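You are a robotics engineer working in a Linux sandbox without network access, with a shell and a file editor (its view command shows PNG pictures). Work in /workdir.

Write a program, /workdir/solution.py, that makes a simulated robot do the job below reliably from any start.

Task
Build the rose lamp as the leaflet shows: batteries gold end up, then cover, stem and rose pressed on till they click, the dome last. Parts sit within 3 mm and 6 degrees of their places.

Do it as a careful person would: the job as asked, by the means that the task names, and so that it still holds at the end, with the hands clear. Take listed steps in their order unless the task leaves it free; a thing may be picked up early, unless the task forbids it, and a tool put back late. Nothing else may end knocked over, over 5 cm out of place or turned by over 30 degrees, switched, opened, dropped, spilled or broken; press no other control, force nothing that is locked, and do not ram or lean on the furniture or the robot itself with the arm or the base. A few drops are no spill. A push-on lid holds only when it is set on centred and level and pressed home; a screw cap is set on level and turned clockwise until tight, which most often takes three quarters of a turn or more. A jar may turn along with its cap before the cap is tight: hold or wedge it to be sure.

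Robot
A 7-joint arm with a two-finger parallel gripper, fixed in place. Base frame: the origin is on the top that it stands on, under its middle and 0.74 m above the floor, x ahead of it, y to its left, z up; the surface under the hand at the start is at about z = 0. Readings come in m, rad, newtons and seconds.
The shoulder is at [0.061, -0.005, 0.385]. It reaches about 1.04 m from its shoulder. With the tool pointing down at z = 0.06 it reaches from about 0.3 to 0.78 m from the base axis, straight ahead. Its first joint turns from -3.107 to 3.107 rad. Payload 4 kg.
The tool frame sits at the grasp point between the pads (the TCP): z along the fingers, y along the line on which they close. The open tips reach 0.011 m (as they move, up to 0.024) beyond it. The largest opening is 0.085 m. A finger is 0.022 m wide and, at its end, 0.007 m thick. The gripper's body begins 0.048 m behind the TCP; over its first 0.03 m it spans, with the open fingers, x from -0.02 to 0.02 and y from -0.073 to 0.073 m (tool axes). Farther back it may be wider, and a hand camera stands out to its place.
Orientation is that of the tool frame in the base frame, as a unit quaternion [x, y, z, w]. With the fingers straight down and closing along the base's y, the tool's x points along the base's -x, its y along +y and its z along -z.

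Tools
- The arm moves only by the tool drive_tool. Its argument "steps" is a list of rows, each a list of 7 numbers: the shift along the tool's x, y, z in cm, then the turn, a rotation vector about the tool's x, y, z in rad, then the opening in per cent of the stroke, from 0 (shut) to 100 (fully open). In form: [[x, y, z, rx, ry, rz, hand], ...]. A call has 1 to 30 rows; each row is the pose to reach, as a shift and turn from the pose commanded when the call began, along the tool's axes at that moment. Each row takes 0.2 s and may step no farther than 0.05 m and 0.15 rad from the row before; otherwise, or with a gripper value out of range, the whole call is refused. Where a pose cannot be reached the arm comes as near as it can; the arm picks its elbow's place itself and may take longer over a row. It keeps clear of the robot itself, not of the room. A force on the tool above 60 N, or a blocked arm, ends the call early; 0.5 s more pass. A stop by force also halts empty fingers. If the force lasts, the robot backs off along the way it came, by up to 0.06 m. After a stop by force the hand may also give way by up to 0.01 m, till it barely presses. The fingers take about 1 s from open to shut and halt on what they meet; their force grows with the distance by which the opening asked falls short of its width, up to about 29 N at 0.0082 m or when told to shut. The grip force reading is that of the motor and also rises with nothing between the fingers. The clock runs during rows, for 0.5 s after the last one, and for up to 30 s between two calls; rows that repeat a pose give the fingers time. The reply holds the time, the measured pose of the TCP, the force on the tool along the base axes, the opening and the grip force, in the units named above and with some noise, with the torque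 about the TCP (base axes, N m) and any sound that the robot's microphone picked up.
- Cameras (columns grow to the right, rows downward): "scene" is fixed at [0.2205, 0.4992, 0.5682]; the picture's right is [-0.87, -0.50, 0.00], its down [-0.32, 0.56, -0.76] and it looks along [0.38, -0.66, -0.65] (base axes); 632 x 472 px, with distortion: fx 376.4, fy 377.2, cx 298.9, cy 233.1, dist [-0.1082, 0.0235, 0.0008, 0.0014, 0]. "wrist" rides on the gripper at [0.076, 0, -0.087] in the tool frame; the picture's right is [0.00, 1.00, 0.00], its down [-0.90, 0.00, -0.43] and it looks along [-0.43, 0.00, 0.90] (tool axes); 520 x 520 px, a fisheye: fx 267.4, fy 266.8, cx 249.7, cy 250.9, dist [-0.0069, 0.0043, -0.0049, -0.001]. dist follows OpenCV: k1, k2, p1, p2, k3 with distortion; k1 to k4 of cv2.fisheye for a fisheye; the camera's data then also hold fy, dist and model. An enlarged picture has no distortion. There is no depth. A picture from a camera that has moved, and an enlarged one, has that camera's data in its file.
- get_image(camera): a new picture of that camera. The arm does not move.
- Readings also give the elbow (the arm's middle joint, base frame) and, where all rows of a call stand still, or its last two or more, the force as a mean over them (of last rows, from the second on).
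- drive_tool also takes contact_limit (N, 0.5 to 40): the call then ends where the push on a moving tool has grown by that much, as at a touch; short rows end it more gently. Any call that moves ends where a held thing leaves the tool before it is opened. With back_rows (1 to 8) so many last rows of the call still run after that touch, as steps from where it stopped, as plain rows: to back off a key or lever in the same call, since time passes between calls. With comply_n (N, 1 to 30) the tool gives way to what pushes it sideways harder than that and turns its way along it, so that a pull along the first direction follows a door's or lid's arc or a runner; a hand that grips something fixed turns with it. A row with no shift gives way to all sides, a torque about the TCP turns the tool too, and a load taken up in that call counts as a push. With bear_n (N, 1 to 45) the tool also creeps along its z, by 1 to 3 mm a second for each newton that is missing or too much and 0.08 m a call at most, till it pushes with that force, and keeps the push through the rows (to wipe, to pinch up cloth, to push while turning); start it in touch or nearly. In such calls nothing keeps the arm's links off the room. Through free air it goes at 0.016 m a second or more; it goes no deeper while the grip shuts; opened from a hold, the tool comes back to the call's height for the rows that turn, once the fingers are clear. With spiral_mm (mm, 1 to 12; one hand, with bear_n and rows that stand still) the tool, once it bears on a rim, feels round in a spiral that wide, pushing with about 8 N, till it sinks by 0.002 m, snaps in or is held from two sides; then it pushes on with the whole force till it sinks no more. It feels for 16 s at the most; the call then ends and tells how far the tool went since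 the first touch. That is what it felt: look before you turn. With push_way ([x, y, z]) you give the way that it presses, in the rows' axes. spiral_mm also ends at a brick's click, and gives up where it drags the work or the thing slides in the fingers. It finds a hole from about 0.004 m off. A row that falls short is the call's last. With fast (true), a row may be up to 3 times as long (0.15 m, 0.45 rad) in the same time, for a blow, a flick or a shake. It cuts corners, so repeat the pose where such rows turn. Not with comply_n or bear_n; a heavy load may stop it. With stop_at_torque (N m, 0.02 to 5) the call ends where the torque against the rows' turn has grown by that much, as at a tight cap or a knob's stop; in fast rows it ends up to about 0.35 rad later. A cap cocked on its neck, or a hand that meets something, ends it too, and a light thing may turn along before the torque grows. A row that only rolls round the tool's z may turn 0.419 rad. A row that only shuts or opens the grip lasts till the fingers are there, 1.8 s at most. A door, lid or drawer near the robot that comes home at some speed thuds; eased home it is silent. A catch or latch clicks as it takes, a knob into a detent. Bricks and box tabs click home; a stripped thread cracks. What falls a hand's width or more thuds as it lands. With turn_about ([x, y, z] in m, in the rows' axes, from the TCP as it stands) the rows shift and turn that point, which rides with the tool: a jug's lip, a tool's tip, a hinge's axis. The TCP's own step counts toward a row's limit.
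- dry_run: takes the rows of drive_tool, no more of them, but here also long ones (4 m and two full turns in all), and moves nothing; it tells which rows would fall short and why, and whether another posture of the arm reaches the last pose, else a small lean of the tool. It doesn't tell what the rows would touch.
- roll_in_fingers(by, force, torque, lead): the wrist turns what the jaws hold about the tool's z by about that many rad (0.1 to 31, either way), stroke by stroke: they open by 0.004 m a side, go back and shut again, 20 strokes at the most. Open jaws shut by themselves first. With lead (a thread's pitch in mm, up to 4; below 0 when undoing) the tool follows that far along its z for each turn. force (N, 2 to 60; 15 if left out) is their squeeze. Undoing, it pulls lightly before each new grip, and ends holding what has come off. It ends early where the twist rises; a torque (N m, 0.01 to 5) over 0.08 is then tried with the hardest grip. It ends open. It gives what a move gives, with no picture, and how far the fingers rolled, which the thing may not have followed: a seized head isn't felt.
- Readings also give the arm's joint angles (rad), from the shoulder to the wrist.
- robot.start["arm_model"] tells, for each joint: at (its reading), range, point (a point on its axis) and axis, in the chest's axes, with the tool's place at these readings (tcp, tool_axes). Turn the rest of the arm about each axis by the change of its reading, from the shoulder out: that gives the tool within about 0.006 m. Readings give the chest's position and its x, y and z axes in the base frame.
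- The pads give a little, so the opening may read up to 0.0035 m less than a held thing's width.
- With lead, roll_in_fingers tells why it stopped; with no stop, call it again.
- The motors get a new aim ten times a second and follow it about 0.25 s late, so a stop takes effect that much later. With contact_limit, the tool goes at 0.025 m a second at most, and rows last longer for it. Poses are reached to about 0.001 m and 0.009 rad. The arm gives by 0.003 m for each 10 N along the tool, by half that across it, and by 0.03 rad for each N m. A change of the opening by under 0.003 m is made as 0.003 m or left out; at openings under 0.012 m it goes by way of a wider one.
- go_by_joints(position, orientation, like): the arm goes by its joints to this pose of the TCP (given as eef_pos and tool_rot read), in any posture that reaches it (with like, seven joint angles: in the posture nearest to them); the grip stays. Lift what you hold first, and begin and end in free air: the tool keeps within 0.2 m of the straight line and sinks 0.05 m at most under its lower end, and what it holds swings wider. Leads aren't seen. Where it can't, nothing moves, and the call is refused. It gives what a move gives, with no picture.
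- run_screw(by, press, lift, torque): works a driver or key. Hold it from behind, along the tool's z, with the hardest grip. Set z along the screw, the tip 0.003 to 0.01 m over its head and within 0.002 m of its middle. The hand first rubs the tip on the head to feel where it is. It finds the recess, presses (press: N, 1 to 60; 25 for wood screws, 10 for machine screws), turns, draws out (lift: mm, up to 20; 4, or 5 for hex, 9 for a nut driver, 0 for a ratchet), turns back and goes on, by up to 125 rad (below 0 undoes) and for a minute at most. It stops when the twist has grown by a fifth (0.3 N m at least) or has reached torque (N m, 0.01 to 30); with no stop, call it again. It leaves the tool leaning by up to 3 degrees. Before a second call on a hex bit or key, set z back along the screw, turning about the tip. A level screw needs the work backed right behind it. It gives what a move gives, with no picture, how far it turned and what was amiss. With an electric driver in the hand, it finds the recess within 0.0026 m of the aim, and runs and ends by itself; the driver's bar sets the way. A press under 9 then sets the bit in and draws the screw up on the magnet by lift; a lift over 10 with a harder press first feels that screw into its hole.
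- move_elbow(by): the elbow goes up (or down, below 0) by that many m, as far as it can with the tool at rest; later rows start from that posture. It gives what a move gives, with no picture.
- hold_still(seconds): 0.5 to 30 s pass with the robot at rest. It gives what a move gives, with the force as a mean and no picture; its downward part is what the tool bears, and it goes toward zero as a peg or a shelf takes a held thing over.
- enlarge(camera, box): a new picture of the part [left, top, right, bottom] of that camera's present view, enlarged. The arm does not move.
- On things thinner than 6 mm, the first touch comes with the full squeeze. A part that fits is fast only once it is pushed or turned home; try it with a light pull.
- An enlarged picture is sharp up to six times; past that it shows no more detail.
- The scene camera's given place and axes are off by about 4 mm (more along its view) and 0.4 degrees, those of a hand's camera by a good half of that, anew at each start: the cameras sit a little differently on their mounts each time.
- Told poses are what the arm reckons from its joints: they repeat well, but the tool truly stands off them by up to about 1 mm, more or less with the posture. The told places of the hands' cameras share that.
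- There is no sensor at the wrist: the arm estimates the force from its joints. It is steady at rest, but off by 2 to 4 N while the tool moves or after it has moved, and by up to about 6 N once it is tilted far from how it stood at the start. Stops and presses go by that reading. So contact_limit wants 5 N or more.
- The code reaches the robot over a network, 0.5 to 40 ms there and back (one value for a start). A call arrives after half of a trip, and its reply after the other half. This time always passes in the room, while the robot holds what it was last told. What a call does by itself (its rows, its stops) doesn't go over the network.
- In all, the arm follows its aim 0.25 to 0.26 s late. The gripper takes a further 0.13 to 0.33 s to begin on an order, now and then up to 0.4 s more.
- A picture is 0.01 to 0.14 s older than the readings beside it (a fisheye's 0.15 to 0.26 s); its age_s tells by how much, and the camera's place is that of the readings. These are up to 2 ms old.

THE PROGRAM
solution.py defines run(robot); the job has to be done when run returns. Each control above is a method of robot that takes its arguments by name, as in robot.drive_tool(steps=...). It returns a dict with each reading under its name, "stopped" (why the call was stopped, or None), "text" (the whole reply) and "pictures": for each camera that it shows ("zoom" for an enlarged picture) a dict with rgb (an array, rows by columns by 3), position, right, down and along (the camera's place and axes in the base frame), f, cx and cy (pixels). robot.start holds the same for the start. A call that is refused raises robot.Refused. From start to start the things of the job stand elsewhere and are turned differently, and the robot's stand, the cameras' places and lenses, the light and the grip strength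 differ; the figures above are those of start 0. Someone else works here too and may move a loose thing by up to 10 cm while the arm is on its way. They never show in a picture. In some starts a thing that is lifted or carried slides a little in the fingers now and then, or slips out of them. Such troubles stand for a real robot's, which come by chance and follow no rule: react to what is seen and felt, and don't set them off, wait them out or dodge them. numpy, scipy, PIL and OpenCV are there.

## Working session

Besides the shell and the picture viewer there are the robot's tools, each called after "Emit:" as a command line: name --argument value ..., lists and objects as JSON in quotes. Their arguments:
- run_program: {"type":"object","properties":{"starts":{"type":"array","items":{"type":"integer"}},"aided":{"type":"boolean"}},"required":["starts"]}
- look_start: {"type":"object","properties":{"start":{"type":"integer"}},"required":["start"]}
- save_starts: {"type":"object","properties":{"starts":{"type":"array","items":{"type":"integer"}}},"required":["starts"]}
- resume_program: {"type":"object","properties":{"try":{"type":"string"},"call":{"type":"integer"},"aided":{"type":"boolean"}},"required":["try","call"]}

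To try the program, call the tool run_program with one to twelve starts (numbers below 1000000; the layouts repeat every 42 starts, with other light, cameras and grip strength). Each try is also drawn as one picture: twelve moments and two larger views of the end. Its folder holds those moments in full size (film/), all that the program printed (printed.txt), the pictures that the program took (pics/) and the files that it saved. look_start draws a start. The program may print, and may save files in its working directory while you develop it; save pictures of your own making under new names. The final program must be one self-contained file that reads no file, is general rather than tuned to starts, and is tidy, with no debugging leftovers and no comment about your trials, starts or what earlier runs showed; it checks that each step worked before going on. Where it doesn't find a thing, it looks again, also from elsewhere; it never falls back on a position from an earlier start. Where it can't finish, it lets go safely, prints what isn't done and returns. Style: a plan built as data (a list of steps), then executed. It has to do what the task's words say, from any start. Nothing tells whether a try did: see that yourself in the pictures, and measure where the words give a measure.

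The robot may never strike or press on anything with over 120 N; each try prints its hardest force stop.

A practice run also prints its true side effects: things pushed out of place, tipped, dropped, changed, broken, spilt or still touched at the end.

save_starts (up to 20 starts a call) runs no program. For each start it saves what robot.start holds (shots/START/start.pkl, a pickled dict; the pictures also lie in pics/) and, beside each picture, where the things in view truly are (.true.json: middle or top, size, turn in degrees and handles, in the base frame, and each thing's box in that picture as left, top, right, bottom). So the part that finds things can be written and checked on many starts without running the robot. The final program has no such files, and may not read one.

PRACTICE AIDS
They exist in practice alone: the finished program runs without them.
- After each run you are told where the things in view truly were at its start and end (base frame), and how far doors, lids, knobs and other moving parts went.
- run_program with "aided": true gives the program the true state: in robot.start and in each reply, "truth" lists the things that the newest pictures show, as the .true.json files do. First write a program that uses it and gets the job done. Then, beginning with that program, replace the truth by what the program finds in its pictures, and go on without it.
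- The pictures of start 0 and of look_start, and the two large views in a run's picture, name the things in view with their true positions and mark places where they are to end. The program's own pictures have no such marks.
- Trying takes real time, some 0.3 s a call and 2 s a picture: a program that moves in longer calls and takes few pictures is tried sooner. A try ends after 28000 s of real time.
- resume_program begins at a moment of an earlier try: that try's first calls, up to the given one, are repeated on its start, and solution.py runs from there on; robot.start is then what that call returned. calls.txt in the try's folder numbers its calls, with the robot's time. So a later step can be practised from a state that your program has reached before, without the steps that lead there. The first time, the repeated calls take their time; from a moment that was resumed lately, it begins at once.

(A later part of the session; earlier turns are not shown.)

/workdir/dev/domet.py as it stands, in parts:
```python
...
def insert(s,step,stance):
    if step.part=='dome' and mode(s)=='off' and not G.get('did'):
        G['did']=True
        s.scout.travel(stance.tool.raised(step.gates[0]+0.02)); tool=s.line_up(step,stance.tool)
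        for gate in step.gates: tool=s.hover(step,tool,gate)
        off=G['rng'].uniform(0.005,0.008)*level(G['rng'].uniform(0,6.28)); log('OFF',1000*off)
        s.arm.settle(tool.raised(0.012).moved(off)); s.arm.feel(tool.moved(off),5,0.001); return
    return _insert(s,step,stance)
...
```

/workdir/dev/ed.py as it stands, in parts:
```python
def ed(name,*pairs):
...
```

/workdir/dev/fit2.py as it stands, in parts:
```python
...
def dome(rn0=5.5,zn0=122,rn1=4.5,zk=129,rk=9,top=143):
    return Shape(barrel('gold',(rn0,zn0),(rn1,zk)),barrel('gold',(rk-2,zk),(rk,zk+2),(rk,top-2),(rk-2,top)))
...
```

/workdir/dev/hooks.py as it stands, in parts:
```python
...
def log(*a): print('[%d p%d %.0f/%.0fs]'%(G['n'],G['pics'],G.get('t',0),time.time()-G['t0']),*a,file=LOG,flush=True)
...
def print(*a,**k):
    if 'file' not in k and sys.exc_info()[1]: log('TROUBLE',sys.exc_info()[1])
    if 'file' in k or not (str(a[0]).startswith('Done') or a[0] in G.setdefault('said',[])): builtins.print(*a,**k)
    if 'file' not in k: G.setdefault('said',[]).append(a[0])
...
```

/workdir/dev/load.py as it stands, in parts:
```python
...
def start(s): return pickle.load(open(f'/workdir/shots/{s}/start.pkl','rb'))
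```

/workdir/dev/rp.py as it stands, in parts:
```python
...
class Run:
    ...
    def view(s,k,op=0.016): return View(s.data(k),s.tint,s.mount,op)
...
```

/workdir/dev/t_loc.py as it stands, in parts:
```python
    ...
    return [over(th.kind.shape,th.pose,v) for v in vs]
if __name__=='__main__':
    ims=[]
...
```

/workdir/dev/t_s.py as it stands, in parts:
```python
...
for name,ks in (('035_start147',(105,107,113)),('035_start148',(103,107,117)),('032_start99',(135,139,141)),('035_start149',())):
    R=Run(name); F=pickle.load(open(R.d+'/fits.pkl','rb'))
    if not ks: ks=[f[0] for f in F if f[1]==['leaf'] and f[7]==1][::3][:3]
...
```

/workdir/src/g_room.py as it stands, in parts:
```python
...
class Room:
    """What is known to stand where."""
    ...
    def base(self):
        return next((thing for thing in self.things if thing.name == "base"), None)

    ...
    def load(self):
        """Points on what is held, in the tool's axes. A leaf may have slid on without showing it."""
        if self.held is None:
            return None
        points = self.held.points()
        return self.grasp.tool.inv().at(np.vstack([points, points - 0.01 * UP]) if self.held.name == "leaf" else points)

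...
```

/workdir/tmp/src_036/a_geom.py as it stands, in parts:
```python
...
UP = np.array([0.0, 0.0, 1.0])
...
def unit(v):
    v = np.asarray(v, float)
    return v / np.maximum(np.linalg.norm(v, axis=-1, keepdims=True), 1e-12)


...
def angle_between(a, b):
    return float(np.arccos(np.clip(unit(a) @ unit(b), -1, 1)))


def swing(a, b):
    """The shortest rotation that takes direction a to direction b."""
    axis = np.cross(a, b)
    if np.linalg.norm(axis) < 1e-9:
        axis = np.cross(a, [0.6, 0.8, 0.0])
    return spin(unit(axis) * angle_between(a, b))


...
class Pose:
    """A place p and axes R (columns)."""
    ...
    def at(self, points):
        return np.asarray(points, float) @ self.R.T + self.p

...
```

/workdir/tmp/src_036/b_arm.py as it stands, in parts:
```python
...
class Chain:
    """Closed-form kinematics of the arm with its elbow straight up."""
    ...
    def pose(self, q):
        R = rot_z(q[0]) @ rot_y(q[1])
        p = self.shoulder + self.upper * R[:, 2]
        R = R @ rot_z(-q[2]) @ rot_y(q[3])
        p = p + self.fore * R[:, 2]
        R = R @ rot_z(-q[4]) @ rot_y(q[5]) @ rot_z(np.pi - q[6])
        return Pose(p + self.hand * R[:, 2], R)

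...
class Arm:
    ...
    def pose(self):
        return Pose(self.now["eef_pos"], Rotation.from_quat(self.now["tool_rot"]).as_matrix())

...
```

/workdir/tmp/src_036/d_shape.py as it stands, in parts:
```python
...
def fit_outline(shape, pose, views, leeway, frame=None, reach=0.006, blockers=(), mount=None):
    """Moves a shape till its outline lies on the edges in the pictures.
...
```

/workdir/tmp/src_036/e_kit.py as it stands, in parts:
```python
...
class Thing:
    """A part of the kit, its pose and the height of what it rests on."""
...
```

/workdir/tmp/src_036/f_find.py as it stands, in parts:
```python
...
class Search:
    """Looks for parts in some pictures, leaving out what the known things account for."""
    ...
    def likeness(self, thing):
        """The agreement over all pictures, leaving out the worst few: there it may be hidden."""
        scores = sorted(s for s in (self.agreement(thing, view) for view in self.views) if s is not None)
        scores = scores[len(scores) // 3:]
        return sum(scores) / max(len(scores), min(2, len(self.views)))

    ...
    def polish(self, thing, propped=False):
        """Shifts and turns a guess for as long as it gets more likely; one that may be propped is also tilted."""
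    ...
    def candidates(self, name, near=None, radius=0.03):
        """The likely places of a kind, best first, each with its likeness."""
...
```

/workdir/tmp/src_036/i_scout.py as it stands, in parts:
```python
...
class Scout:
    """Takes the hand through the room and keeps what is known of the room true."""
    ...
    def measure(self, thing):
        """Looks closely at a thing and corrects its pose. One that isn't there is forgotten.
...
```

```bash
cd /workdir; for s in 168 169 177 179 176 178 180 181; do f=runs/037_start$s; echo == $s; awk '/STEP set the dome/{p=1} p' $f/log.txt | grep -E "OFF|seated|TROUBLE|measure|found|pick dome|inserted|DRIFT|hold" | cut -c1-170 | awk '/OFF/{p=1} p' | head -24; done
```

```text
== 168
[676 p148 1139/1848s] OFF [1.  7.6 0. ]
[691 p151 1158/1867s]   seated 2.2 2.5 1.1 shares 0.20 0.23 err[ -0.4 -10.8  -2. ] tilt 1/5 yaw 149/92.0
[707 p156 1182/1886s]   seated 1.8 -0.1 1.4 shares 0.23 0.23 err[ -2.3 -10.6  -4.6] tilt 1/5 yaw 149/92.0
== 169
[629 p141 1041/1685s] OFF [ 5.8 -4.6  0. ]
[641 p144 1057/1706s]   seated 0.7 -1.0 1.3 shares 0.22 0.29 err[-8.5  3.9 -5.4] tilt 1/5 yaw -20/86.0
== 177
[675 p146 1158/1814s] OFF [5. 4. 0.]
[690 p149 1176/1831s]   seated 3.4 0.7 0.9 shares 0.33 0.25 err[-5.  -5.2 -3.8] tilt 1/5 yaw 42/-127.0
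[706 p154 1200/1850s]   seated 2.0 0.1 1.0 shares 0.37 0.30 err[-6.3 -5.5 -4.3] tilt 1/5 yaw 42/-127.0
== 179
[648 p143 1066/1698s] OFF [5.5 1.7 0. ]
[663 p146 1084/1718s]   seated 2.4 1.5 1.4 shares 0.48 0.31 err[-7.1 -4.3 -3. ] tilt 1/5 yaw 91/18.0
== 176
[690 p151 1144/1779s] OFF [1.6 6.1 0. ]
[706 p154 1164/1797s]   seated 2.9 1.6 1.3 shares 0.24 0.33 err[-2.7 -9.6 -2.9] tilt 1/5 yaw 3/-114.0
[722 p159 1189/1820s]   seated 3.5 -1.2 1.4 shares 0.24 0.32 err[-3.2 -9.1 -5.7] tilt 1/5 yaw 3/-114.0
[722 p159 1189/1820s] TROUBLE the dome does not sit right
[743 p165 1223/1849s]   measure dome True floor 0.0 share 0.21 err[ 2.1  5.7 -5.7] tilt 1/5 yaw 3/-114.0 
[749 p167 1233/1857s]   measure dome True floor 0.0 share 0.21 err[ 1.7  5.3 -5.7] tilt 1/5 yaw 3/-114.0 
[749 p167 1233/1857s]   pick dome w20 c0.1 lean 1 roll 0 ease 0.36 op 36 to [334.4 173.5  27. ]
[755 p168 1241/1861s] TROUBLE the dome is no longer where it was
[776 p173 1276/1886s]   measure dome True floor 0.0 share 0.21 err[ 2.2  5.6 -5.7] tilt 1/5 yaw 3/-114.0 
[787 p176 1296/1899s]   measure dome True floor 0.0 share 0.22 err[ 1.8  5.6 -5.7] tilt 1/5 yaw 3/-114.0 
[787 p176 1296/1900s]   pick dome w20 c0.1 lean 1 roll 0 ease 0.36 op 36 to [334.4 173.5  27. ]
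[791 p177 1304/1904s] TROUBLE the dome is no longer where it was
[812 p183 1342/1934s]   measure dome True floor 0.0 share 0.17 err[ 1.9  5.7 -5.7] tilt 1/5 yaw 3/-114.0 
[826 p187 1372/1954s]   measure dome False floor 0.0 share 0.12 err[-0.4  7.9 -5.7] tilt 1/5 yaw 3/-114.0 
[826 p187 1372/1954s] TROUBLE a part is no longer where it was
[847 p193 1402/1975s]   found 6 ['dome[345 194 106]'] missing []
[855 p195 1416/1985s]   measure dome True floor 0.034 share 0.22 err[0.2 5.5 2.5] tilt 0/5 yaw -0/-114.0 
[855 p195 1416/1985s]   pick dome w20 c0.1 lean 0 roll 0 ease 0.36 op 36 to [334.4 173.5  27. ]
[869 p197 1442/2001s]    hold share 0.21 best 0.21 moved [-0.2 -1.1  1.3] rot [ 0.4 -0.8 -0. ] err[-2.6  0.7  0.7] tilt 1/3 yaw 129/15.0
[869 p197 1442/2001s]    DRIFT dome [-0.1 -3.1  2.5] -3
[874 p199 1448/2007s]    hold share 0.15 best 0.30 moved [ 0.3 -0.5 -2. ] rot [ 0.1  1.  -0. ] err[-1.9  1.9  2.6] tilt 1/3 yaw 129/16.0
[874 p199 1448/2007s]    DRIFT dome [ 0.5 -3.4  2.1] -2
[881 p201 1463/2018s]    hold share 0.19 best 0.27 moved [0.5 1.7 0.9] rot [-0.6  0.   0. ] err[-3.3  1.3  1.8] tilt 1/3 yaw 128/15.0
[881 p201 1463/2018s]    DRIFT dome [-0.2 -3.5  2. ] -2
== 178
[647 p139 1086/1666s] OFF [1.2 7.5 0. ]
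[662 p142 1105/1687s]   seated 4.2 5.4 1.3 shares 0.17 0.35 err[ -0.8 -10.1   0.9] tilt 1/6 yaw -19/-137.0
[677 p147 1131/1715s]   seated 2.9 6.0 1.8 shares 0.16 0.28 err[ -1.8 -10.9   1.5] tilt 2/6 yaw -19/-137.0
[677 p147 1131/1715s] TROUBLE the dome does not sit right
[698 p153 1165/1746s]   measure dome True floor 0.0 share 0.20 err[-1.2  7.   1.5] tilt 2/6 yaw -19/-137.0 
[705 p155 1178/1757s]   measure dome True floor 0.0 share 0.23 err[-0.2  8.6  1.5] tilt 2/6 yaw -19/-137.0 
[705 p155 1178/1758s]   pick dome w20 c0.1 lean 2 roll 0 ease 0.31 op 36 to [378.5 -43.7  27. ]
[720 p157 1205/1776s]    hold share 0.07 best 0.17 moved [-0.6  0.3  0.1] rot [-0.1 -0.3  0. ] err[-8.2  3.7  1. ] tilt 0/7 yaw 50/-68.0
[720 p157 1205/1776s]    DRIFT dome [8.7 1.7 1.2] -7
[725 p159 1210/1783s]    hold share 0.07 best 0.14 moved [-0.9 -0.1  0.1] rot [ 0.  -0.3  0. ] err[-8.6  2.8  1.2] tilt 1/7 yaw 50/-68.0
[725 p159 1210/1783s]    DRIFT dome [8.1 0.8 1.6] -7
[735 p161 1229/1800s]    hold share 0.10 best 0.10 moved [ 1.1  0.1 -0.1] rot [-0.   0.5 -0. ] err[-7.2  3.3  1.4] tilt 1/7 yaw 50/-68.0
[735 p161 1229/1800s]    DRIFT dome [7.7 1.6 1.6] -6
[744 p162 1257/1836s]   inserted False left [ 3.2 -5.1  3.4] F [3.4, 1.4, 4.0]
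[756 p165 1274/1850s]   seated inf inf inf shares 0.10 0.14 err[-25.5  13.9  -2.3] tilt 1/10 yaw -19/-64.0
[774 p170 1304/1873s]   seated inf inf inf shares 0.12 0.14 err[-24.7  11.3  -1.8] tilt 1/10 yaw -19/-64.0
[774 p170 1304/1873s] TROUBLE the dome does not sit right
[799 p176 1347/1903s]   measure base True floor 0.0 share 0.58 err[-0.7  0.2  0. ] tilt 0/0 yaw -19/-19.0 [ 0.6  0.1 -0.1  4.2 -3.  -1.4]
[821 p182 1386/1930s]   measure dome False floor 0.034 share 0.11 err[11.2 -5.2  3.5] tilt 0/10 yaw -0/-64.0 
[837 p186 1407/1945s]   found 6 ['dome[414 -65 106]'] missing []
[845 p188 1421/1954s]   measure dome True floor 0.034 share 0.14 err[ 7.8 -7.6  3.5] tilt 0/10 yaw -0/-64.0 
[845 p188 1421/1954s]   pick dome w20 c0.1 lean 0 roll 0 ease 0.41 op 36 to [377.3 -43.8  27. ]
[859 p190 1444/1968s]    hold share 0.13 best 0.13 moved [0.7 1.5 0.2] rot [-0.5  0.1 -0. ] err[2.5 3.6 5.1] tilt 1/4 yaw 115/50.0
[859 p190 1444/1968s]    DRIFT dome [-1.2  5.   5.3] -4
== 180
[676 p147 1165/1860s] OFF [-4.2 -4.   0. ]
[693 p150 1187/1878s]   seated inf inf inf shares 0.15 0.24 err[ 9.6  7.6 -4.7] tilt 1/5 yaw -52/-162.0
[709 p155 1211/1900s]   seated 3.1 -0.3 1.7 shares 0.25 0.21 err[ 8.2  6.8 -4.8] tilt 2/5 yaw -53/-162.0
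[709 p155 1211/1900s] TROUBLE the dome does not sit right
[728 p161 1240/1926s]   measure dome True floor 0.0 share 0.21 err[-7.6 -6.  -4.8] tilt 2/5 yaw -53/-162.0 
[736 p163 1256/1938s]   measure dome True floor 0.0 share 0.23 err[-4.6 -5.7 -4.8] tilt 2/5 yaw -53/-162.0 
[736 p163 1256/1938s]   pick dome w20 c0.1 lean 2 roll -0 ease 0.47 op 36 to [438.2 154.6  27. ]
[750 p165 1284/1956s]    hold share 0.10 best 0.11 moved [ 0.5 -0.4 -1. ] rot [0.1 0.5 0. ] err[ 7.5  3.6 -4.9] tilt 0/6 yaw 111/1.0
[750 p165 1284/1956s]    DRIFT dome [ 6.3  5.  -5.7] -6
[755 p167 1289/1963s]    hold share 0.08 best 0.10 moved [0.1 0.2 0.2] rot [-0.   0.1 -0. ] err[ 7.3  4.2 -4. ] tilt 0/6 yaw 111/1.0
[755 p167 1289/1963s]    DRIFT dome [ 6.7  4.8 -4.9] -5
[765 p169 1307/1979s]    hold share 0.14 best 0.18 moved [ 0.1  0.2 -0.1] rot [ 0.2  0.  -0. ] err[ 6.2  4.5 -4.6] tilt 0/6 yaw 111/1.0
[765 p169 1307/1979s]    DRIFT dome [ 6.5  4.1 -5.3] -5
[774 p170 1329/2001s]   inserted False left [ 3.4  2.1 -3.3] F [-1.6, 0.4, 5.4]
[784 p173 1342/2012s]   seated 1.6 -0.3 0.4 shares 0.65 0.65 err[ 0.4  0.1 -0.8] tilt 0/0 yaw -53/1.0
== 181
[745 p171 1279/1935s] OFF [-3.1  5.6  0. ]
[762 p174 1301/1951s]   seated inf inf inf shares 0.13 0.18 err[  6.9 -11.6  -2.8] tilt 0/5 yaw -157/-156.0
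[778 p179 1326/1968s]   seated 2.3 6.1 2.4 shares 0.17 0.31 err[  4.8 -10.4   1.6] tilt 2/5 yaw -156/-156.0
[778 p179 1326/1968s] TROUBLE the dome does not sit right
[801 p185 1362/1990s]   measure dome True floor 0.0 share 0.16 err[-3.7  7.1  1.6] tilt 2/5 yaw -156/-156.0 
[807 p187 1373/1997s]   measure dome True floor 0.0 share 0.21 err[-3.9  7.3  1.6] tilt 2/5 yaw -156/-156.0 
[807 p187 1373/1998s]   pick dome w20 c0.2 lean 8 roll -2 ease 0.30 op 36 to [337.1  60.1  27. ]
[818 p189 1392/2009s]    hold share 0.15 best 0.15 moved [-1.4  0.7 -1.1] rot [-0.2  0.1  0. ] err[2.9 4.5 1.7] tilt 1/4 yaw 165/167.0
[818 p189 1392/2009s]    DRIFT dome [-5.3  4.   1.6] -3
[823 p191 1397/2016s]    hold share 0.14 best 0.17 moved [0.1 0.2 0.3] rot [-0.1 -0.   0. ] err[3.2 3.9 1.5] tilt 0/4 yaw 165/167.0
[823 p191 1397/2016s]    DRIFT dome [-5.3  3.3  1.6] -3
[830 p192 1408/2024s] TROUBLE the dome touched down early
[836 p193 1414/2030s]    hold share 0.38 best 0.57 moved [ 1.2 -0.7 -0.2] rot [ 0.2  0.4 -0. ] err[1.  2.  2.2] tilt 0/1 yaw 163/166.0
[836 p193 1414/2030s]    DRIFT dome [-1.7  1.9  1.2] -1
[841 p195 1419/2036s]    hold share 0.38 best 0.41 moved [-0.  -0.3 -0.1] rot [ 0. -0. -0.] err[1.3 2.3 1.7] tilt 0/1 yaw 163/166.0
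[841 p195 1419/2036s]    DRIFT dome [-2.2  1.9  0.6] -1
[851 p197 1436/2049s]    hold share 0.33 best 0.33 moved [-0.3  0.6 -0. ] rot [-0.1 -0.2  0. ] err[1.  1.1 1.2] tilt 0/1 yaw 163/166.0
[851 p197 1436/2049s]    DRIFT dome [-1.9  1.3  0.6] -0
[859 p198 1448/2060s]   inserted False left [ 2.5 -0.2  1.8] F [1.0, -1.1, 3.9]
[869 p201 1462/2071s]   seated 0.6 -0.9 0.2 shares 0.66 0.48 err[-0.   0.8 -1.4] tilt 0/0 yaw -157/166.0
```

```bash
cd /workdir; cat dev/pics.py dev/rp.py; cat src/c_cam.py
```

```text
# usage: pics.py run cols size p1 p2 a-b ...  (p = picture counter of log.txt)
import cv2,glob,numpy as np,sys
d=sorted(glob.glob(f'/workdir/runs/{sys.argv[1]}'))[-1]; cols,size=int(sys.argv[2]),int(sys.argv[3])
f=sorted(glob.glob(f'{d}/pics/*.png'),key=lambda x:int(x.split('/')[-1].split('_')[0]))[1:]
ks=[k for a in sys.argv[4:] for k in range(int(a.split('-')[0]),int(a.split('-')[-1])+1)]
ims=[]
for k in ks:
    i=cv2.imread(f[k]); s=size/max(i.shape[:2]); i=cv2.resize(i,None,fx=s,fy=s,interpolation=cv2.INTER_AREA)
    o=np.zeros((size,size,3),np.uint8); o[:i.shape[0],:i.shape[1]]=i[:size,:size]
    cv2.putText(o,'p%d '%k+f[k].split('/')[-1][:-4],(4,16),0,0.5,(0,255,255),1); ims.append(o)
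while len(ims)%cols: ims.append(ims[0]*0)
cv2.imwrite('/workdir/tmp/a.png',np.vstack([np.hstack(ims[i:i+cols]) for i in range(0,len(ims),cols)]))
from load import *
import time,re
g=src(); globals().update(g)
NAMES={'base':'lamp base','dome':'lamp dome','cover':'battery cover','rose':'lamp rose','leaf':'leaf pick','battery':'battery','stem':'light stem'}
class Run:
    def __init__(s,name):
        s.d=sorted(glob.glob(f'/workdir/runs/{name}'))[-1]; s.s=int(s.d.split('start')[1])
        s.f=sorted(glob.glob(f'{s.d}/pics/*.png'),key=lambda x:(int(x.split('/')[-1].split('_')[0]),x))[1:]
        s.mount=np.zeros(6); s.tint=None; s.tint=s.view(0).tint
    def data(s,k):
        j=json.load(open(s.f[k][:-4]+'.json')); j['rgb']=cv2.imread(s.f[k])[:,:,::-1].copy(); return j
    def view(s,k,op=0.016): return View(s.data(k),s.tint,s.mount,op)
    def whole(s,a,b): return [s.view(k) for k in range(a,min(b+1,len(s.f))) if 'wrist' in s.f[k]]
    def room(s):
        r=Room(Chain(start(s.s%42 if s.s%42<31 else 0))); vs=s.whole(1,3); r.table=find_table(vs); r.board=find_board(vs)[0]; r.leaflet=find_leaflet(vs,r.table,r.board)[0]; return r
def over(shape,pose,v,blockers=(),col=(0,255,255),im=None):
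    im=v.rgb.copy() if im is None else im
    local,n,i,o=shape.outline(v,pose,blockers)
    for p in v.pixels(pose.at(local)): cv2.circle(im,(int(round(p[0]*16)),int(round(p[1]*16))),14,col,-1,cv2.LINE_AA,4)
    return im
def crop(im,c,h):
    c=np.round(c).astype(int); return cv2.copyMakeBorder(im,h+600,h+600,h+600,h+600,0)[c[1]+600:c[1]+2*h+600,c[0]+600:c[0]+2*h+600]


# ---------------------------------------------------------------- pictures

def soft(x, width):
    return np.clip(0.5 + x / (2 * width), 0, 1)


def sample(image, pixels):
    pixels = pixels.astype(np.float32)
    return cv2.remap(image, pixels[..., 0], pixels[..., 1], cv2.INTER_LINEAR, borderMode=cv2.BORDER_REPLICATE)


def hues(rgb):
    """For each pixel: log(red / green), log(blue / green) and the brightness, 1 for the lit table."""
    rgb = cv2.GaussianBlur(np.asarray(rgb, np.float32), (0, 0), 0.8) + 4
    light = rgb.max(axis=2) / max(np.percentile(rgb[::4, ::4, 0], 90), 130)
    return np.log(rgb[..., 0] / rgb[..., 1]), np.log(rgb[..., 2] / rgb[..., 1]), light


def tint_of(rgb):
    """A camera's colour cast, judged by the wooden table."""
    a, b, light = hues(rgb)
    tint = (0.0, 0.0)
    for _ in range(5):
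        red, blue = a - 0.12 - tint[0], b + 0.25 - tint[1]
        wood = (np.abs(red) < 0.14) & (np.abs(red - blue) < 0.15) & (light > 0.7)
        if wood.sum() > 200:
            tint = (np.median(a[wood]) - 0.12, np.median(b[wood]) + 0.25)
    return tint


# How much a pixel looks like a colour, from its hues.
COLOURS = {
    "green": lambda a, b, v: soft(np.minimum(-a, 0.02 - b) - 0.07, 0.05) * soft(-a - b - 0.14, 0.06),
    "red": lambda a, b, v: soft(a - 0.75, 0.15) * soft(a - b - 0.6, 0.15) * soft(b + 0.45, 0.15),
    "gold": lambda a, b, v: (soft(-b - 0.5 * a - 0.36, 0.07) * soft(a + 0.03, 0.05) * soft(-b - 1.6 * a, 0.1)
                             * soft(v - 0.3, 0.1)),
    "navy": lambda a, b, v: (soft(0.43 + 1.2 * np.maximum(b - 0.03, 0) - v, 0.07) * soft(b + 0.16, 0.06)
                             * soft(0.2 - a, 0.05) * soft(a + 1.5 * b + 0.15, 0.1)),
    "brown": lambda a, b, v: soft(a - 0.24, 0.06) * soft(0.75 - a, 0.1) * soft(b + 0.55, 0.1) * soft(0.85 - v, 0.1),
    "grey": lambda a, b, v: soft(0.13 - np.abs(a), 0.05) * soft(0.17 - np.abs(b), 0.05) * soft(0.7 - v, 0.1),
    "hole": lambda a, b, v: soft(0.24 - v, 0.08),
    "dark": lambda a, b, v: soft(0.4 - v, 0.1) * soft(0.17 - np.abs(a), 0.06),
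    "board": lambda a, b, v: soft(b - a - 0.01, 0.025) * soft(0.1 - np.abs(b), 0.03) * soft(v - 0.35, 0.08),
    "paper": lambda a, b, v: soft(b + 0.16, 0.04) * soft(a - b - 0.02, 0.03) * soft(v - 0.55, 0.1),
    "table": lambda a, b, v: (soft(a - b - 0.26, 0.04) * soft(b + 0.42, 0.05) * soft(0.24 - a, 0.04)
                              * soft(v - 0.35, 0.1)),
}


class View:
    """One picture with its camera. For the wrist camera, mount holds the correction of its told place
    (first three numbers) and axes (last three), and opening tells where the fingers hide things."""

    def __init__(self, data, tint=None, mount=None, opening=None):
        self.rgb = np.asarray(data["rgb"])
        self.tint = tint or tint_of(self.rgb)
        u, _, v = np.linalg.svd(np.column_stack([data["right"], data["down"], data["along"]]))
        self.told = Pose(data["position"], u @ v)
        self.mount = mount
        tool = self.told @ CAMERA.inv()
        self.hand = [] if opening is None else [solid(tool, *corners) for corners in hand_blocks(opening)]
        self.f = np.array([data["f"], data.get("fy", data["f"])])
        self.centre = np.array([data["cx"], data["cy"]])
        self.model = data.get("model")
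        self.dist = np.array(data["dist"], float) if self.model else None
        self.size = np.array(self.rgb.shape[1::-1])
        self.maps = {}

    @property
    def pose(self):
        return self.told if self.mount is None else self.told @ Pose(self.mount[:3], spin(self.mount[3:]))

    def pixels(self, points, pose=None):
        """Where points lie in the picture."""
        pose = pose or self.pose
        v = (np.asarray(points, float) - pose.p) @ pose.R
        if self.model == "fisheye":
            r = np.maximum(np.linalg.norm(v[..., :2], axis=-1, keepdims=True), 1e-12)
            t = np.minimum(np.arctan2(r, v[..., 2:]), 1.45)
            xy = v[..., :2] / r * t * (1 + sum(k * t ** (2 * i + 2) for i, k in enumerate(self.dist)))
        else:
            xy = v[..., :2] / np.maximum(v[..., 2:], 1e-4)
            if self.model:
                square = np.minimum(np.sum(xy ** 2, axis=-1, keepdims=True), 3.0)
                xy = xy * (1 + self.dist[0] * square + self.dist[1] * square ** 2)
        return xy * self.f + self.centre

    def rays(self, pixels):
        """The directions, in the base frame, in which pixels look."""
        xy = (np.asarray(pixels, float) - self.centre) / self.f
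        if self.model == "fisheye":
            r = t = np.maximum(np.linalg.norm(xy, axis=-1, keepdims=True), 1e-12)
            for _ in range(5):
                t = r / (1 + sum(k * t ** (2 * i + 2) for i, k in enumerate(self.dist)))
            v = np.concatenate([xy / r * np.sin(t), np.cos(t)], -1)
        else:
            v = unit(np.concatenate([xy, np.ones_like(xy[..., :1])], -1))
        return v @ self.pose.R.T

    def ground(self, pixels, height):
        """Where the rays through these pixels meet a level plane."""
        rays, eye = self.rays(pixels), self.pose.p
        return eye + rays * (height - eye[2]) / np.minimum(rays[..., 2:], -1e-3)

    def shows(self, pixels, margin=0):
        return np.all((pixels >= margin) & (pixels <= self.size - 1 - margin), axis=-1)

    def colour(self, name):
        """How much each pixel looks like a colour, from 0 to 1."""
        if name not in self.maps:
            a, b, light = hues(self.rgb)
            self.maps[name] = COLOURS[name](a - self.tint[0], b - self.tint[1], light).astype(np.float32)
        return self.maps[name]

    def clear(self):
        """The pixels that show the room, not the hand or the rim of the lens."""
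        if "clear" not in self.maps:
            grid = np.stack(np.meshgrid(*[np.arange(1.5, n, 4) for n in self.size]), -1)
            rays, eye = self.rays(grid).reshape(-1, 3), self.told.p
            clear = rays @ self.told.axis > np.cos(rad(61))
            if self.hand:
                clear &= ~Solids(self.hand).hide(eye, eye + rays, 0.002)
            self.maps["clear"] = cv2.resize(clear.reshape(grid.shape[:2]).astype(np.uint8), self.rgb.shape[1::-1]) > 0
        return self.maps["clear"]


class Eye:
    """The wrist camera. Its pictures lag, so the arm rests a moment before each."""

    def __init__(self, arm):
        self.arm = arm
        self.mount = np.zeros(6)
        self.lens = View(arm.robot.start["pictures"]["wrist"])

    def view(self, data):
        return View(data, self.lens.tint, self.mount, self.arm.opening)

    def whole(self):
        self.arm.follow([self.arm.pose])
        return self.view(self.arm.robot.get_image(camera="wrist")["pictures"]["wrist"])

    def scene(self):
        return View(self.arm.robot.get_image(camera="scene")["pictures"]["scene"])

    def zoom(self, point, radius):
        """An enlarged picture of the ball of this radius round a point."""
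        self.arm.follow([self.arm.pose])
        camera = self.arm.pose @ CAMERA
        half = np.clip(self.lens.f[0] * radius / np.linalg.norm(point - camera.p), 40, 170)
        middle = np.clip(self.lens.pixels(point, camera), half, self.lens.size - 1 - half)
        box = [int(round(x)) for x in (*(middle - half), *(middle + half))]
        return self.view(self.arm.robot.enlarge(camera="wrist", box=box)["pictures"]["zoom"])
```

```bash
cd /workdir/dev; python3 pics.py 037_start179 3 500 143-146; cp ../tmp/a.png ../tmp/b.png; python3 pics.py 037_start169 3 500 142-144; python3 - <<'EOF'
import cv2,numpy as np
a=cv2.imread('/workdir/tmp/a.png'); b=cv2.imread('/workdir/tmp/b.png')
cv2.imwrite('/workdir/tmp/a.png',np.vstack([b,a]))
EOF
cat load.py; ls ../runs/037_start179/pics | tail -8
```

```text
import json,glob,cv2,numpy as np,pickle,sys,os
def src(*names):
    g={}
    code=''.join(open(f).read() for f in sorted(glob.glob('/workdir/src/*.py')) if not names or os.path.basename(f)[0] in names)
    open('/workdir/tmp/all.py','w').write(code)
    exec(compile(code,'/workdir/tmp/all.py','exec'),g); return g
def data(run,name):
    d=sorted(glob.glob(f'/workdir/runs/{run}*'))[-1]
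    f=glob.glob(f'{d}/pics/{name}*.png')[0]
    j=json.load(open(f[:-4]+'.json')); j['rgb']=cv2.imread(f)[:,:,::-1].copy(); return j
def tile(ims,cols,size,out='/workdir/tmp/a.png'):
    r=[]
    for i in ims:
        s=size/max(i.shape[:2]); i=cv2.resize(i,None,fx=s,fy=s,interpolation=cv2.INTER_AREA if s<1 else cv2.INTER_LINEAR)
        o=np.zeros((size,size,3),np.uint8); o[:i.shape[0],:i.shape[1]]=i[:size,:size,::-1]; r.append(o)
    while len(r)%cols: r.append(r[0]*0)
    cv2.imwrite(out,np.vstack([np.hstack(r[i:i+cols]) for i in range(0,len(r),cols)]))
np.set_printoptions(precision=4,suppress=True,linewidth=170)
def overlay(shape,pose,v,blockers=(),col=(0,255,255),im=None):
    im=v.rgb.copy() if im is None else im
    local,n,i,o=shape.outline(v,pose,[*blockers,*v.blockers])
    for p in v.pixels(pose.at(local)): cv2.circle(im,(int(round(p[0]*16)),int(round(p[1]*16))),14,col,-1,cv2.LINE_AA,4)
    return im
def truth(s):
    out={}
    for f in sorted(glob.glob(f'/workdir/shots/{s}/pics/*.true.json')):
        for t in json.load(open(f))['things']:
            if not any(np.allclose(t['centre'],u['centre']) for u in out.get(t['name'],[])): out.setdefault(t['name'],[]).append(t)
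    return out
def start(s): return pickle.load(open(f'/workdir/shots/{s}/start.pkl','rb'))
694_zoom.json
694_zoom.png
709_zoom.json
709_zoom.png
712_zoom.json
712_zoom.png
714_zoom.json
714_zoom.png
```

View /workdir/tmp/a.png

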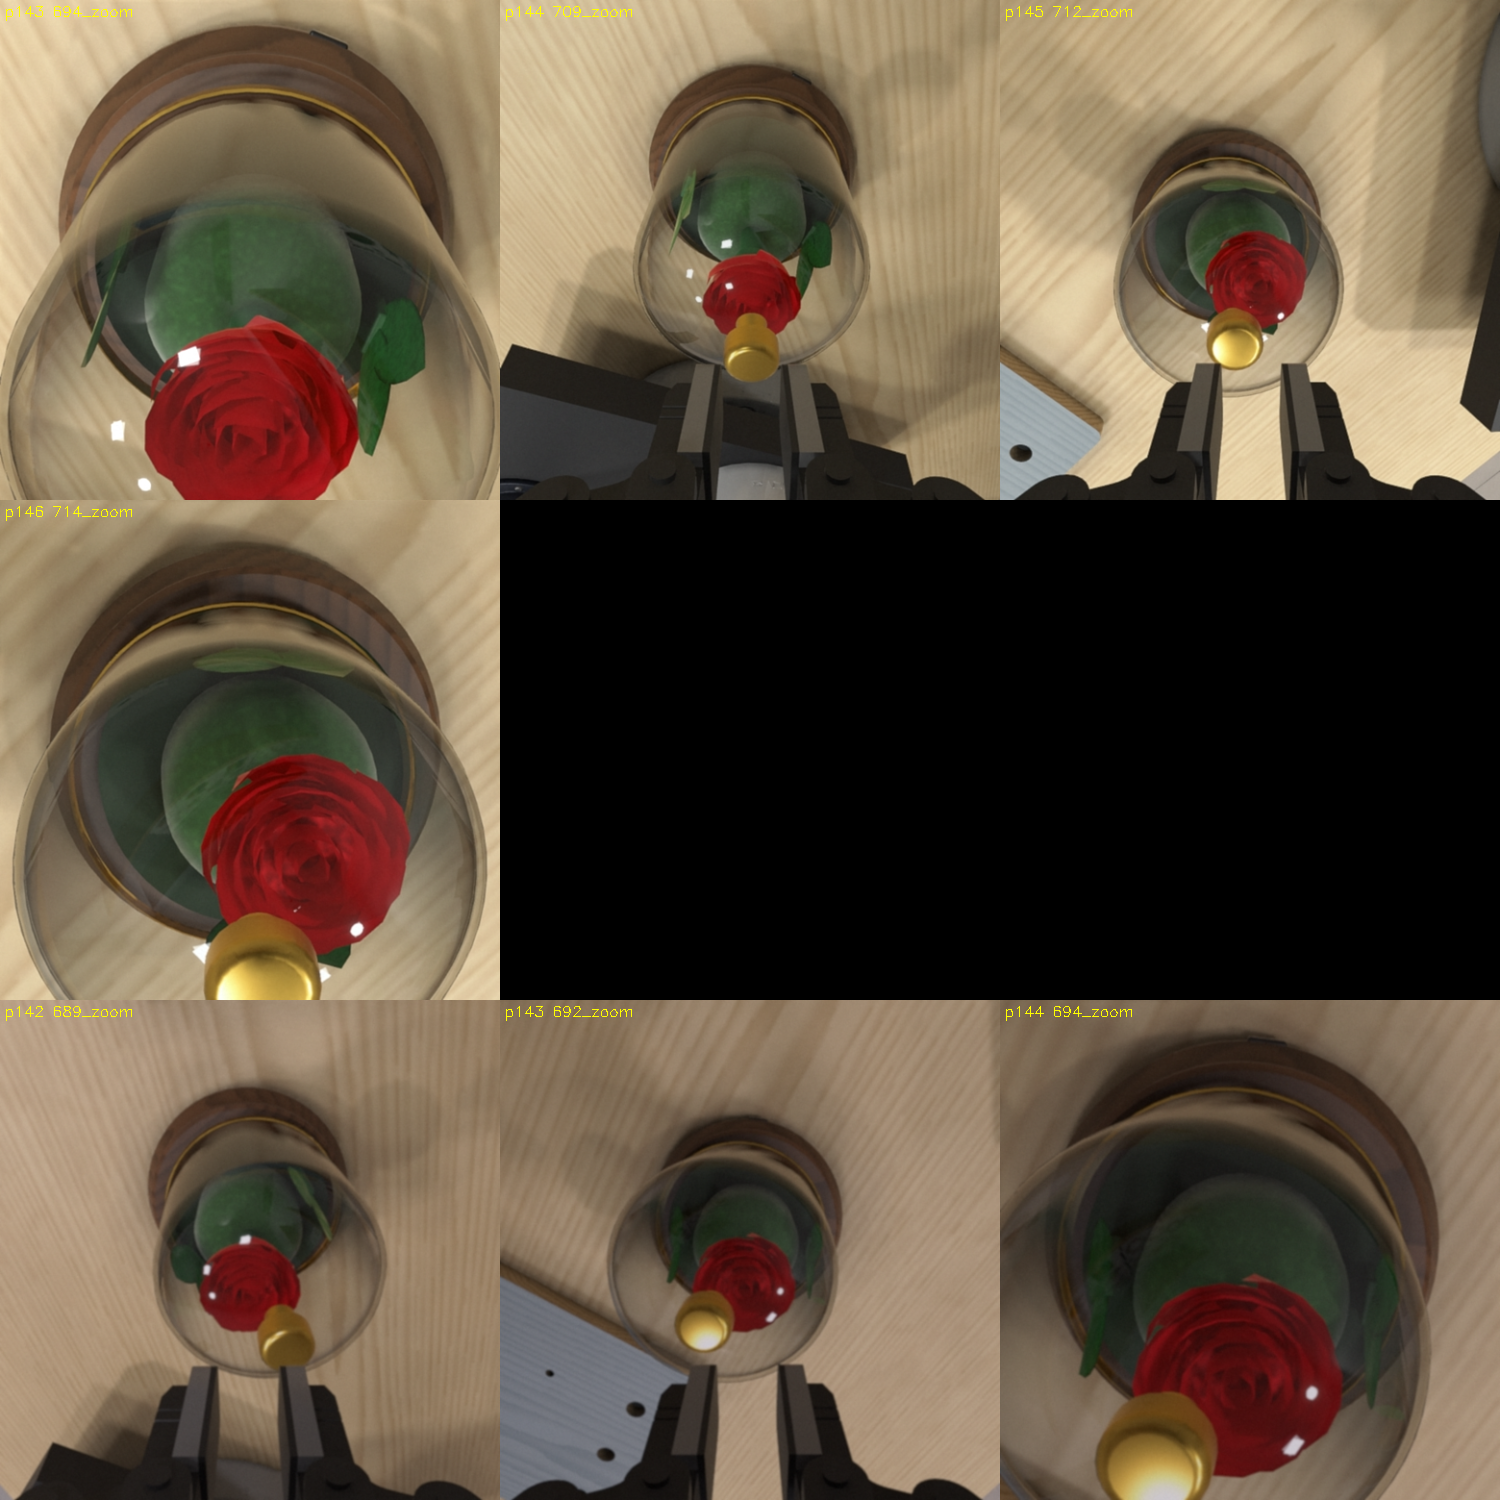

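```bash
cd /workdir; grep -n "def swing" -A8 src/a_geom.py; cat > tmp/e.py <<'EOF'
import sys; sys.path.insert(0,'/workdir/dev')
from ed import ed
ed('i',
('    def measure(self','    def measure(self'),
'''    def lean_dome(self, dome, views):
        """The pose of a dome over its seat, by where its knob is seen. Off centre, it rides up and leans outward."""
        search = Search(self.room, views, [])
        guesses = [dome] + [other for _, other in search.candidates("dome", dome.middle, 0.05)]
        knob = max((search.polish(guess, True) for guess in guesses), key=lambda pair: pair[0])[1].middle
        foot = dome.pose.p + (knob - dome.middle) * [0.3, 0.3, 1]
        return Pose(foot, swing(UP, unit(knob - foot)))

''')
EOF
python3 tmp/e.py; cat > dev/dometest.py <<'EOF'
from rp import *
from multiprocessing import Pool
def one(d):
    name=d.split('/')[-1]; L=open(d+'/log.txt').read()
    if 'STEP set the dome' not in L or not os.path.exists(d+'/fits.pkl'): return ''
    L=L[L.index('STEP set the dome'):]; F=pickle.load(open(d+'/fits.pkl','rb')); r=Run(name); out=[]
    for m in re.finditer(r'\[\d+ p(\d+) [^\]]*\]\s+seated (\S+) (\S+) (\S+) shares (\S+) (\S+) err\[([^\]]*)\] tilt \d+/(\d+)',L):
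        k=int(m[1]); fs=[f for f in F if f[0]==k]; base=[f for f in fs if f[1]==['base']][-1]; ds=[f for f in fs if f[1]==['dome']][:2]
        best=max(ds,key=lambda f:f[6]+0.1*(f is ds[0])); true=Pose(best[4],best[5]).at([0,0,0.0715])-np.array(m[7].split(),float)/1000
        r.mount[:]=ds[0][8]; n=ds[0][7]; views=[r.view(j) for j in range(k-n,k)]
        room=Room(Chain(start(0))); room.board=Pose([5,5,0]); room.things=[Thing('base',Pose(base[4],base[5]))]
        seat=Pose(ds[0][2],ds[0][3]); dome=Thing('dome',seat)
        class S: pass
        s=S(); s.room=room; t=time.time(); p=Scout.lean_dome(s,dome,views); t=time.time()-t
        q,sh=fit_outline(dome.kind.shape,p,views,[0.002,0.002,0.003,0.04,0.04,1e-4],p,0.006,[])
        c=lambda P:1000*(P.at([0,0,0.0715])-seat.at([0,0,0.0715]))
        like=Search(room,views,[]).likeness(Thing('dome',q))
        out.append('%s n%d true %s t%s | knob %s | fit %s t%.0f share %.2f like %.2f | old %s %s sh %s (%.1fs)'%(name,n,np.round(1000*(true-seat.at([0,0,0.0715])),1),m[8],np.round(c(p),1),np.round(c(q),1),np.degrees(angle_between(q.axis,UP)),sh,like,m[2],m[3],m[5],t))
    return '\n'.join(out)
if __name__=='__main__':
    ds=[d for a in sys.argv[1:] for d in sorted(glob.glob(f'/workdir/runs/{a}*'))]
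    for x in Pool(os.cpu_count()).imap(one,ds):
        if x: print(x,flush=True)
EOF
cd dev; nproc; time python3 dometest.py 037 035
```

```text
58:def swing(a, b):
59-    """The shortest rotation that takes direction a to direction b."""
60-    axis = np.cross(a, b)
61-    if np.linalg.norm(axis) < 1e-9:
62-        axis = np.cross(a, [0.6, 0.8, 0.0])
63-    return spin(unit(axis) * angle_between(a, b))
64-
65-
66-def aim(heading, pitch=0.0, roll=0.0):
2
037_start168 n2 true [ 1.6 12.6  4.5] t5 | knob [ 2.  12.1  6.7] | fit [ 2.3 12.9  4.9] t5 share 0.45 like 0.86 | old 2.2 2.5 sh 0.20 (2.0s)
037_start168 n4 true [ 2.4 12.4  4.5] t5 | knob [ 2.7 12.2  2.7] | fit [ 2.9 12.8  4.2] t5 share 0.45 like 0.87 | old 1.8 -0.1 sh 0.23 (5.4s)
037_start169 n2 true [ 9.2 -4.   4.4] t5 | knob [ 8.5 -4.4  3.8] | fit [ 9.4 -4.7  3.3] t4 share 0.33 like 0.81 | old 0.7 -1.0 sh 0.22 (2.0s)
037_start170 n2 true [ 0.7 -0.   0.5] t0 | knob [ 0. -0. -1.] | fit [ 0.4 -0.7 -0.5] t1 share 0.41 like 0.84 | old 0.7 -0.6 sh 0.56 (2.0s)
037_start172 n2 true [0.  0.5 0.5] t0 | knob [-0.   0.7  1. ] | fit [-1.2  0.6 -0.6] t1 share 0.39 like 0.79 | old 1.1 -0.7 sh 0.49 (1.9s)
037_start174 n2 true [1.1 2.6 0.5] t0 | knob [-0.   0.7 -1. ] | fit [-0.7  0.5 -0.6] t1 share 0.39 like 0.81 | old 0.8 -0.6 sh 0.63 (1.9s)
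037_start175 n2 true [-0.7 -0.7  0.5] t0 | knob [-0.  -0.7 -0. ] | fit [-0.1 -0.4 -0.7] t0 share 0.37 like 0.89 | old 0.4 -0.6 sh 0.60 (1.8s)
037_start176 n2 true [ 3.7 12.3  4.5] t5 | knob [ 3.4 12.1  3.7] | fit [ 3.4 11.8  4.3] t5 share 0.48 like 0.88 | old 2.9 1.6 sh 0.24 (1.6s)
037_start176 n4 true [ 3.6 12.5  4.5] t5 | knob [ 2.7 12.1  3.7] | fit [ 3.4 12.3  4.1] t5 share 0.46 like 0.89 | old 3.5 -1.2 sh 0.24 (4.8s)
037_start176 n2 true [-0.6 -1.2  0.5] t0 | knob [-0.7 -1.3 -0. ] | fit [-0.6 -1.5 -0.2] t0 share 0.43 like 0.85 | old 1.6 -0.2 sh 0.60 (1.8s)
037_start177 n2 true [7.9 7.  4.5] t5 | knob [8.2 6.8 3.7] | fit [7.8 6.  3.4] t5 share 0.46 like 0.87 | old 3.4 0.7 sh 0.33 (2.0s)
037_start177 n4 true [7.7 6.9 4.4] t5 | knob [8.1 7.1 3.7] | fit [7.8 6.4 3.5] t5 share 0.45 like 0.90 | old 2.0 0.1 sh 0.37 (5.5s)
037_start178 n2 true [ 2.4 14.   4.5] t6 | knob [-14.2  18.3 -27.2] | fit [-13.7  18.5 -26.9] t11 share 0.19 like 0.31 | old 4.2 5.4 sh 0.17 (1.7s)
037_start178 n4 true [ 1.5 13.7  4.5] t6 | knob [ 1.3 12.8  4.6] | fit [ 0.5 13.9  4.6] t5 share 0.41 like 0.87 | old 2.9 6.0 sh 0.16 (4.8s)
037_start178 n2 true [ 24.  -12.5   3.5] t10 | knob [ 22.1 -12.   -0.4] | fit [ 22.4 -12.3   3.2] t11 share 0.39 like 0.78 | old inf inf sh 0.10 (1.0s)
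037_start178 n4 true [ 23.8 -12.8   3.5] t10 | knob [ 22.4 -12.3   1.6] | fit [ 22.  -13.2   2.8] t11 share 0.38 like 0.80 | old inf inf sh 0.12 (3.2s)
037_start178 n2 true [ 1.2 -0.1  0.5] t0 | knob [ 0.  -0.7 -0. ] | fit [ 0.3 -0.5 -0.9] t0 share 0.43 like 0.87 | old 0.6 -0.9 sh 0.65 (1.7s)
037_start179 n2 true [9.3 5.1 4.5] t5 | knob [10.1  6.   3.7] | fit [9.7 5.7 3.6] t5 share 0.48 like 0.87 | old 2.4 1.5 sh 0.48 (1.4s)
037_start180 n2 true [-10.5  -7.8   4.5] t5 | knob [-10.7  -7.4   3.6] | fit [-10.4  -7.6   4.2] t5 share 0.36 like 0.86 | old inf inf sh 0.15 (1.9s)
037_start180 n4 true [-11.2  -7.7   4.5] t5 | knob [-10.7  -7.4   3.6] | fit [-11.3  -7.3   4.7] t5 share 0.41 like 0.87 | old 3.1 -0.3 sh 0.25 (3.7s)
037_start180 n2 true [ 0.9 -1.1  0.5] t0 | knob [ 0.7 -0.7 -0. ] | fit [ 1.2 -1.  -0.4] t0 share 0.42 like 0.82 | old 1.6 -0.3 sh 0.65 (1.8s)
037_start181 n2 true [-7.4 11.1  4.5] t5 | knob [-5.4 10.1 -0.3] | fit [-8.3 10.8  2.1] t4 share 0.34 like 0.44 | old inf inf sh 0.13 (1.9s)
037_start181 n4 true [-7.1 10.9  4.5] t5 | knob [-7.3 10.7  3.6] | fit [-7.5 11.2  4. ] t5 share 0.45 like 0.90 | old 2.3 6.1 sh 0.17 (5.0s)
037_start181 n2 true [ 0.6 -1.   0.5] t0 | knob [ 0.7  0.  -0. ] | fit [ 0.5 -0.1 -0.9] t0 share 0.48 like 0.84 | old 0.6 -0.9 sh 0.66 (1.9s)
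035_start145 n2 true [-0.1  1.4  0.5] t0 | knob [-0.7  0.7 -0. ] | fit [-0.6  0.9 -0.6] t0 share 0.48 like 0.80 | old 1.0 -0.8 sh 0.62 (1.9s)
035_start146 n2 true [1.5 0.5 0.5] t0 | knob [ 0.9  0.6 -0. ] | fit [-0.4  0.4 -0.9] t1 share 0.42 like 0.80 | old 0.3 -1.1 sh 0.50 (2.0s)
035_start149 n2 true [1.4 0.8 0.4] t0 | knob [ 0.7  0.7 -0. ] | fit [ 0.9 -0.2 -0.8] t1 share 0.37 like 0.84 | old 1.0 -0.9 sh 0.60 (1.8s)
035_start150 n2 true [ 0.7 -0.3  0.5] t0 | knob [ 0.7  0.7 -0. ] | fit [ 0.9 -0.4 -0.5] t1 share 0.43 like 0.85 | old 1.2 -0.5 sh 0.64 (1.9s)
035_start151 n2 true [1.  1.1 0.4] t0 | knob [ 0. -0.  0.] | fit [ 0.5 -1.  -0.6] t1 share 0.39 like 0.87 | old 0.3 -1.0 sh 0.61 (2.0s)
035_start152 n2 true [ 1.2 -1.2  0.5] t0 | knob [ 0.7  0.  -1. ] | fit [-0.4 -0.7 -0.7] t1 share 0.40 like 0.75 | old 0.9 -0.7 sh 0.55 (2.0s)
035_start153 n2 true [-0.5 -0.2  0.5] t0 | knob [-0.2  0.7 -0. ] | fit [-0.   0.4 -0.8] t0 share 0.44 like 0.85 | old 0.5 -0.8 sh 0.64 (1.8s)
035_start154 n2 true [0.5 1.2 0.5] t0 | knob [-0.   0.7 -0. ] | fit [-0.4  0.1 -0.6] t1 share 0.33 like 0.79 | old 0.7 -0.6 sh 0.58 (2.0s)
035_start155 n2 true [0.4 0.7 0.5] t0 | knob [-0.   0.7 -0. ] | fit [-0.   1.2 -0.6] t0 share 0.43 like 0.87 | old 1.4 -0.6 sh 0.73 (1.9s)
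035_start156 n2 true [-0.7 -0.5  0.5] t0 | knob [-0.  0. -0.] | fit [-0.2 -0.2 -0.4] t0 share 0.50 like 0.89 | old 0.2 -0.4 sh 0.66 (1.9s)
real	0m47.600s
user	1m28.976s
sys	0m1.527s
```

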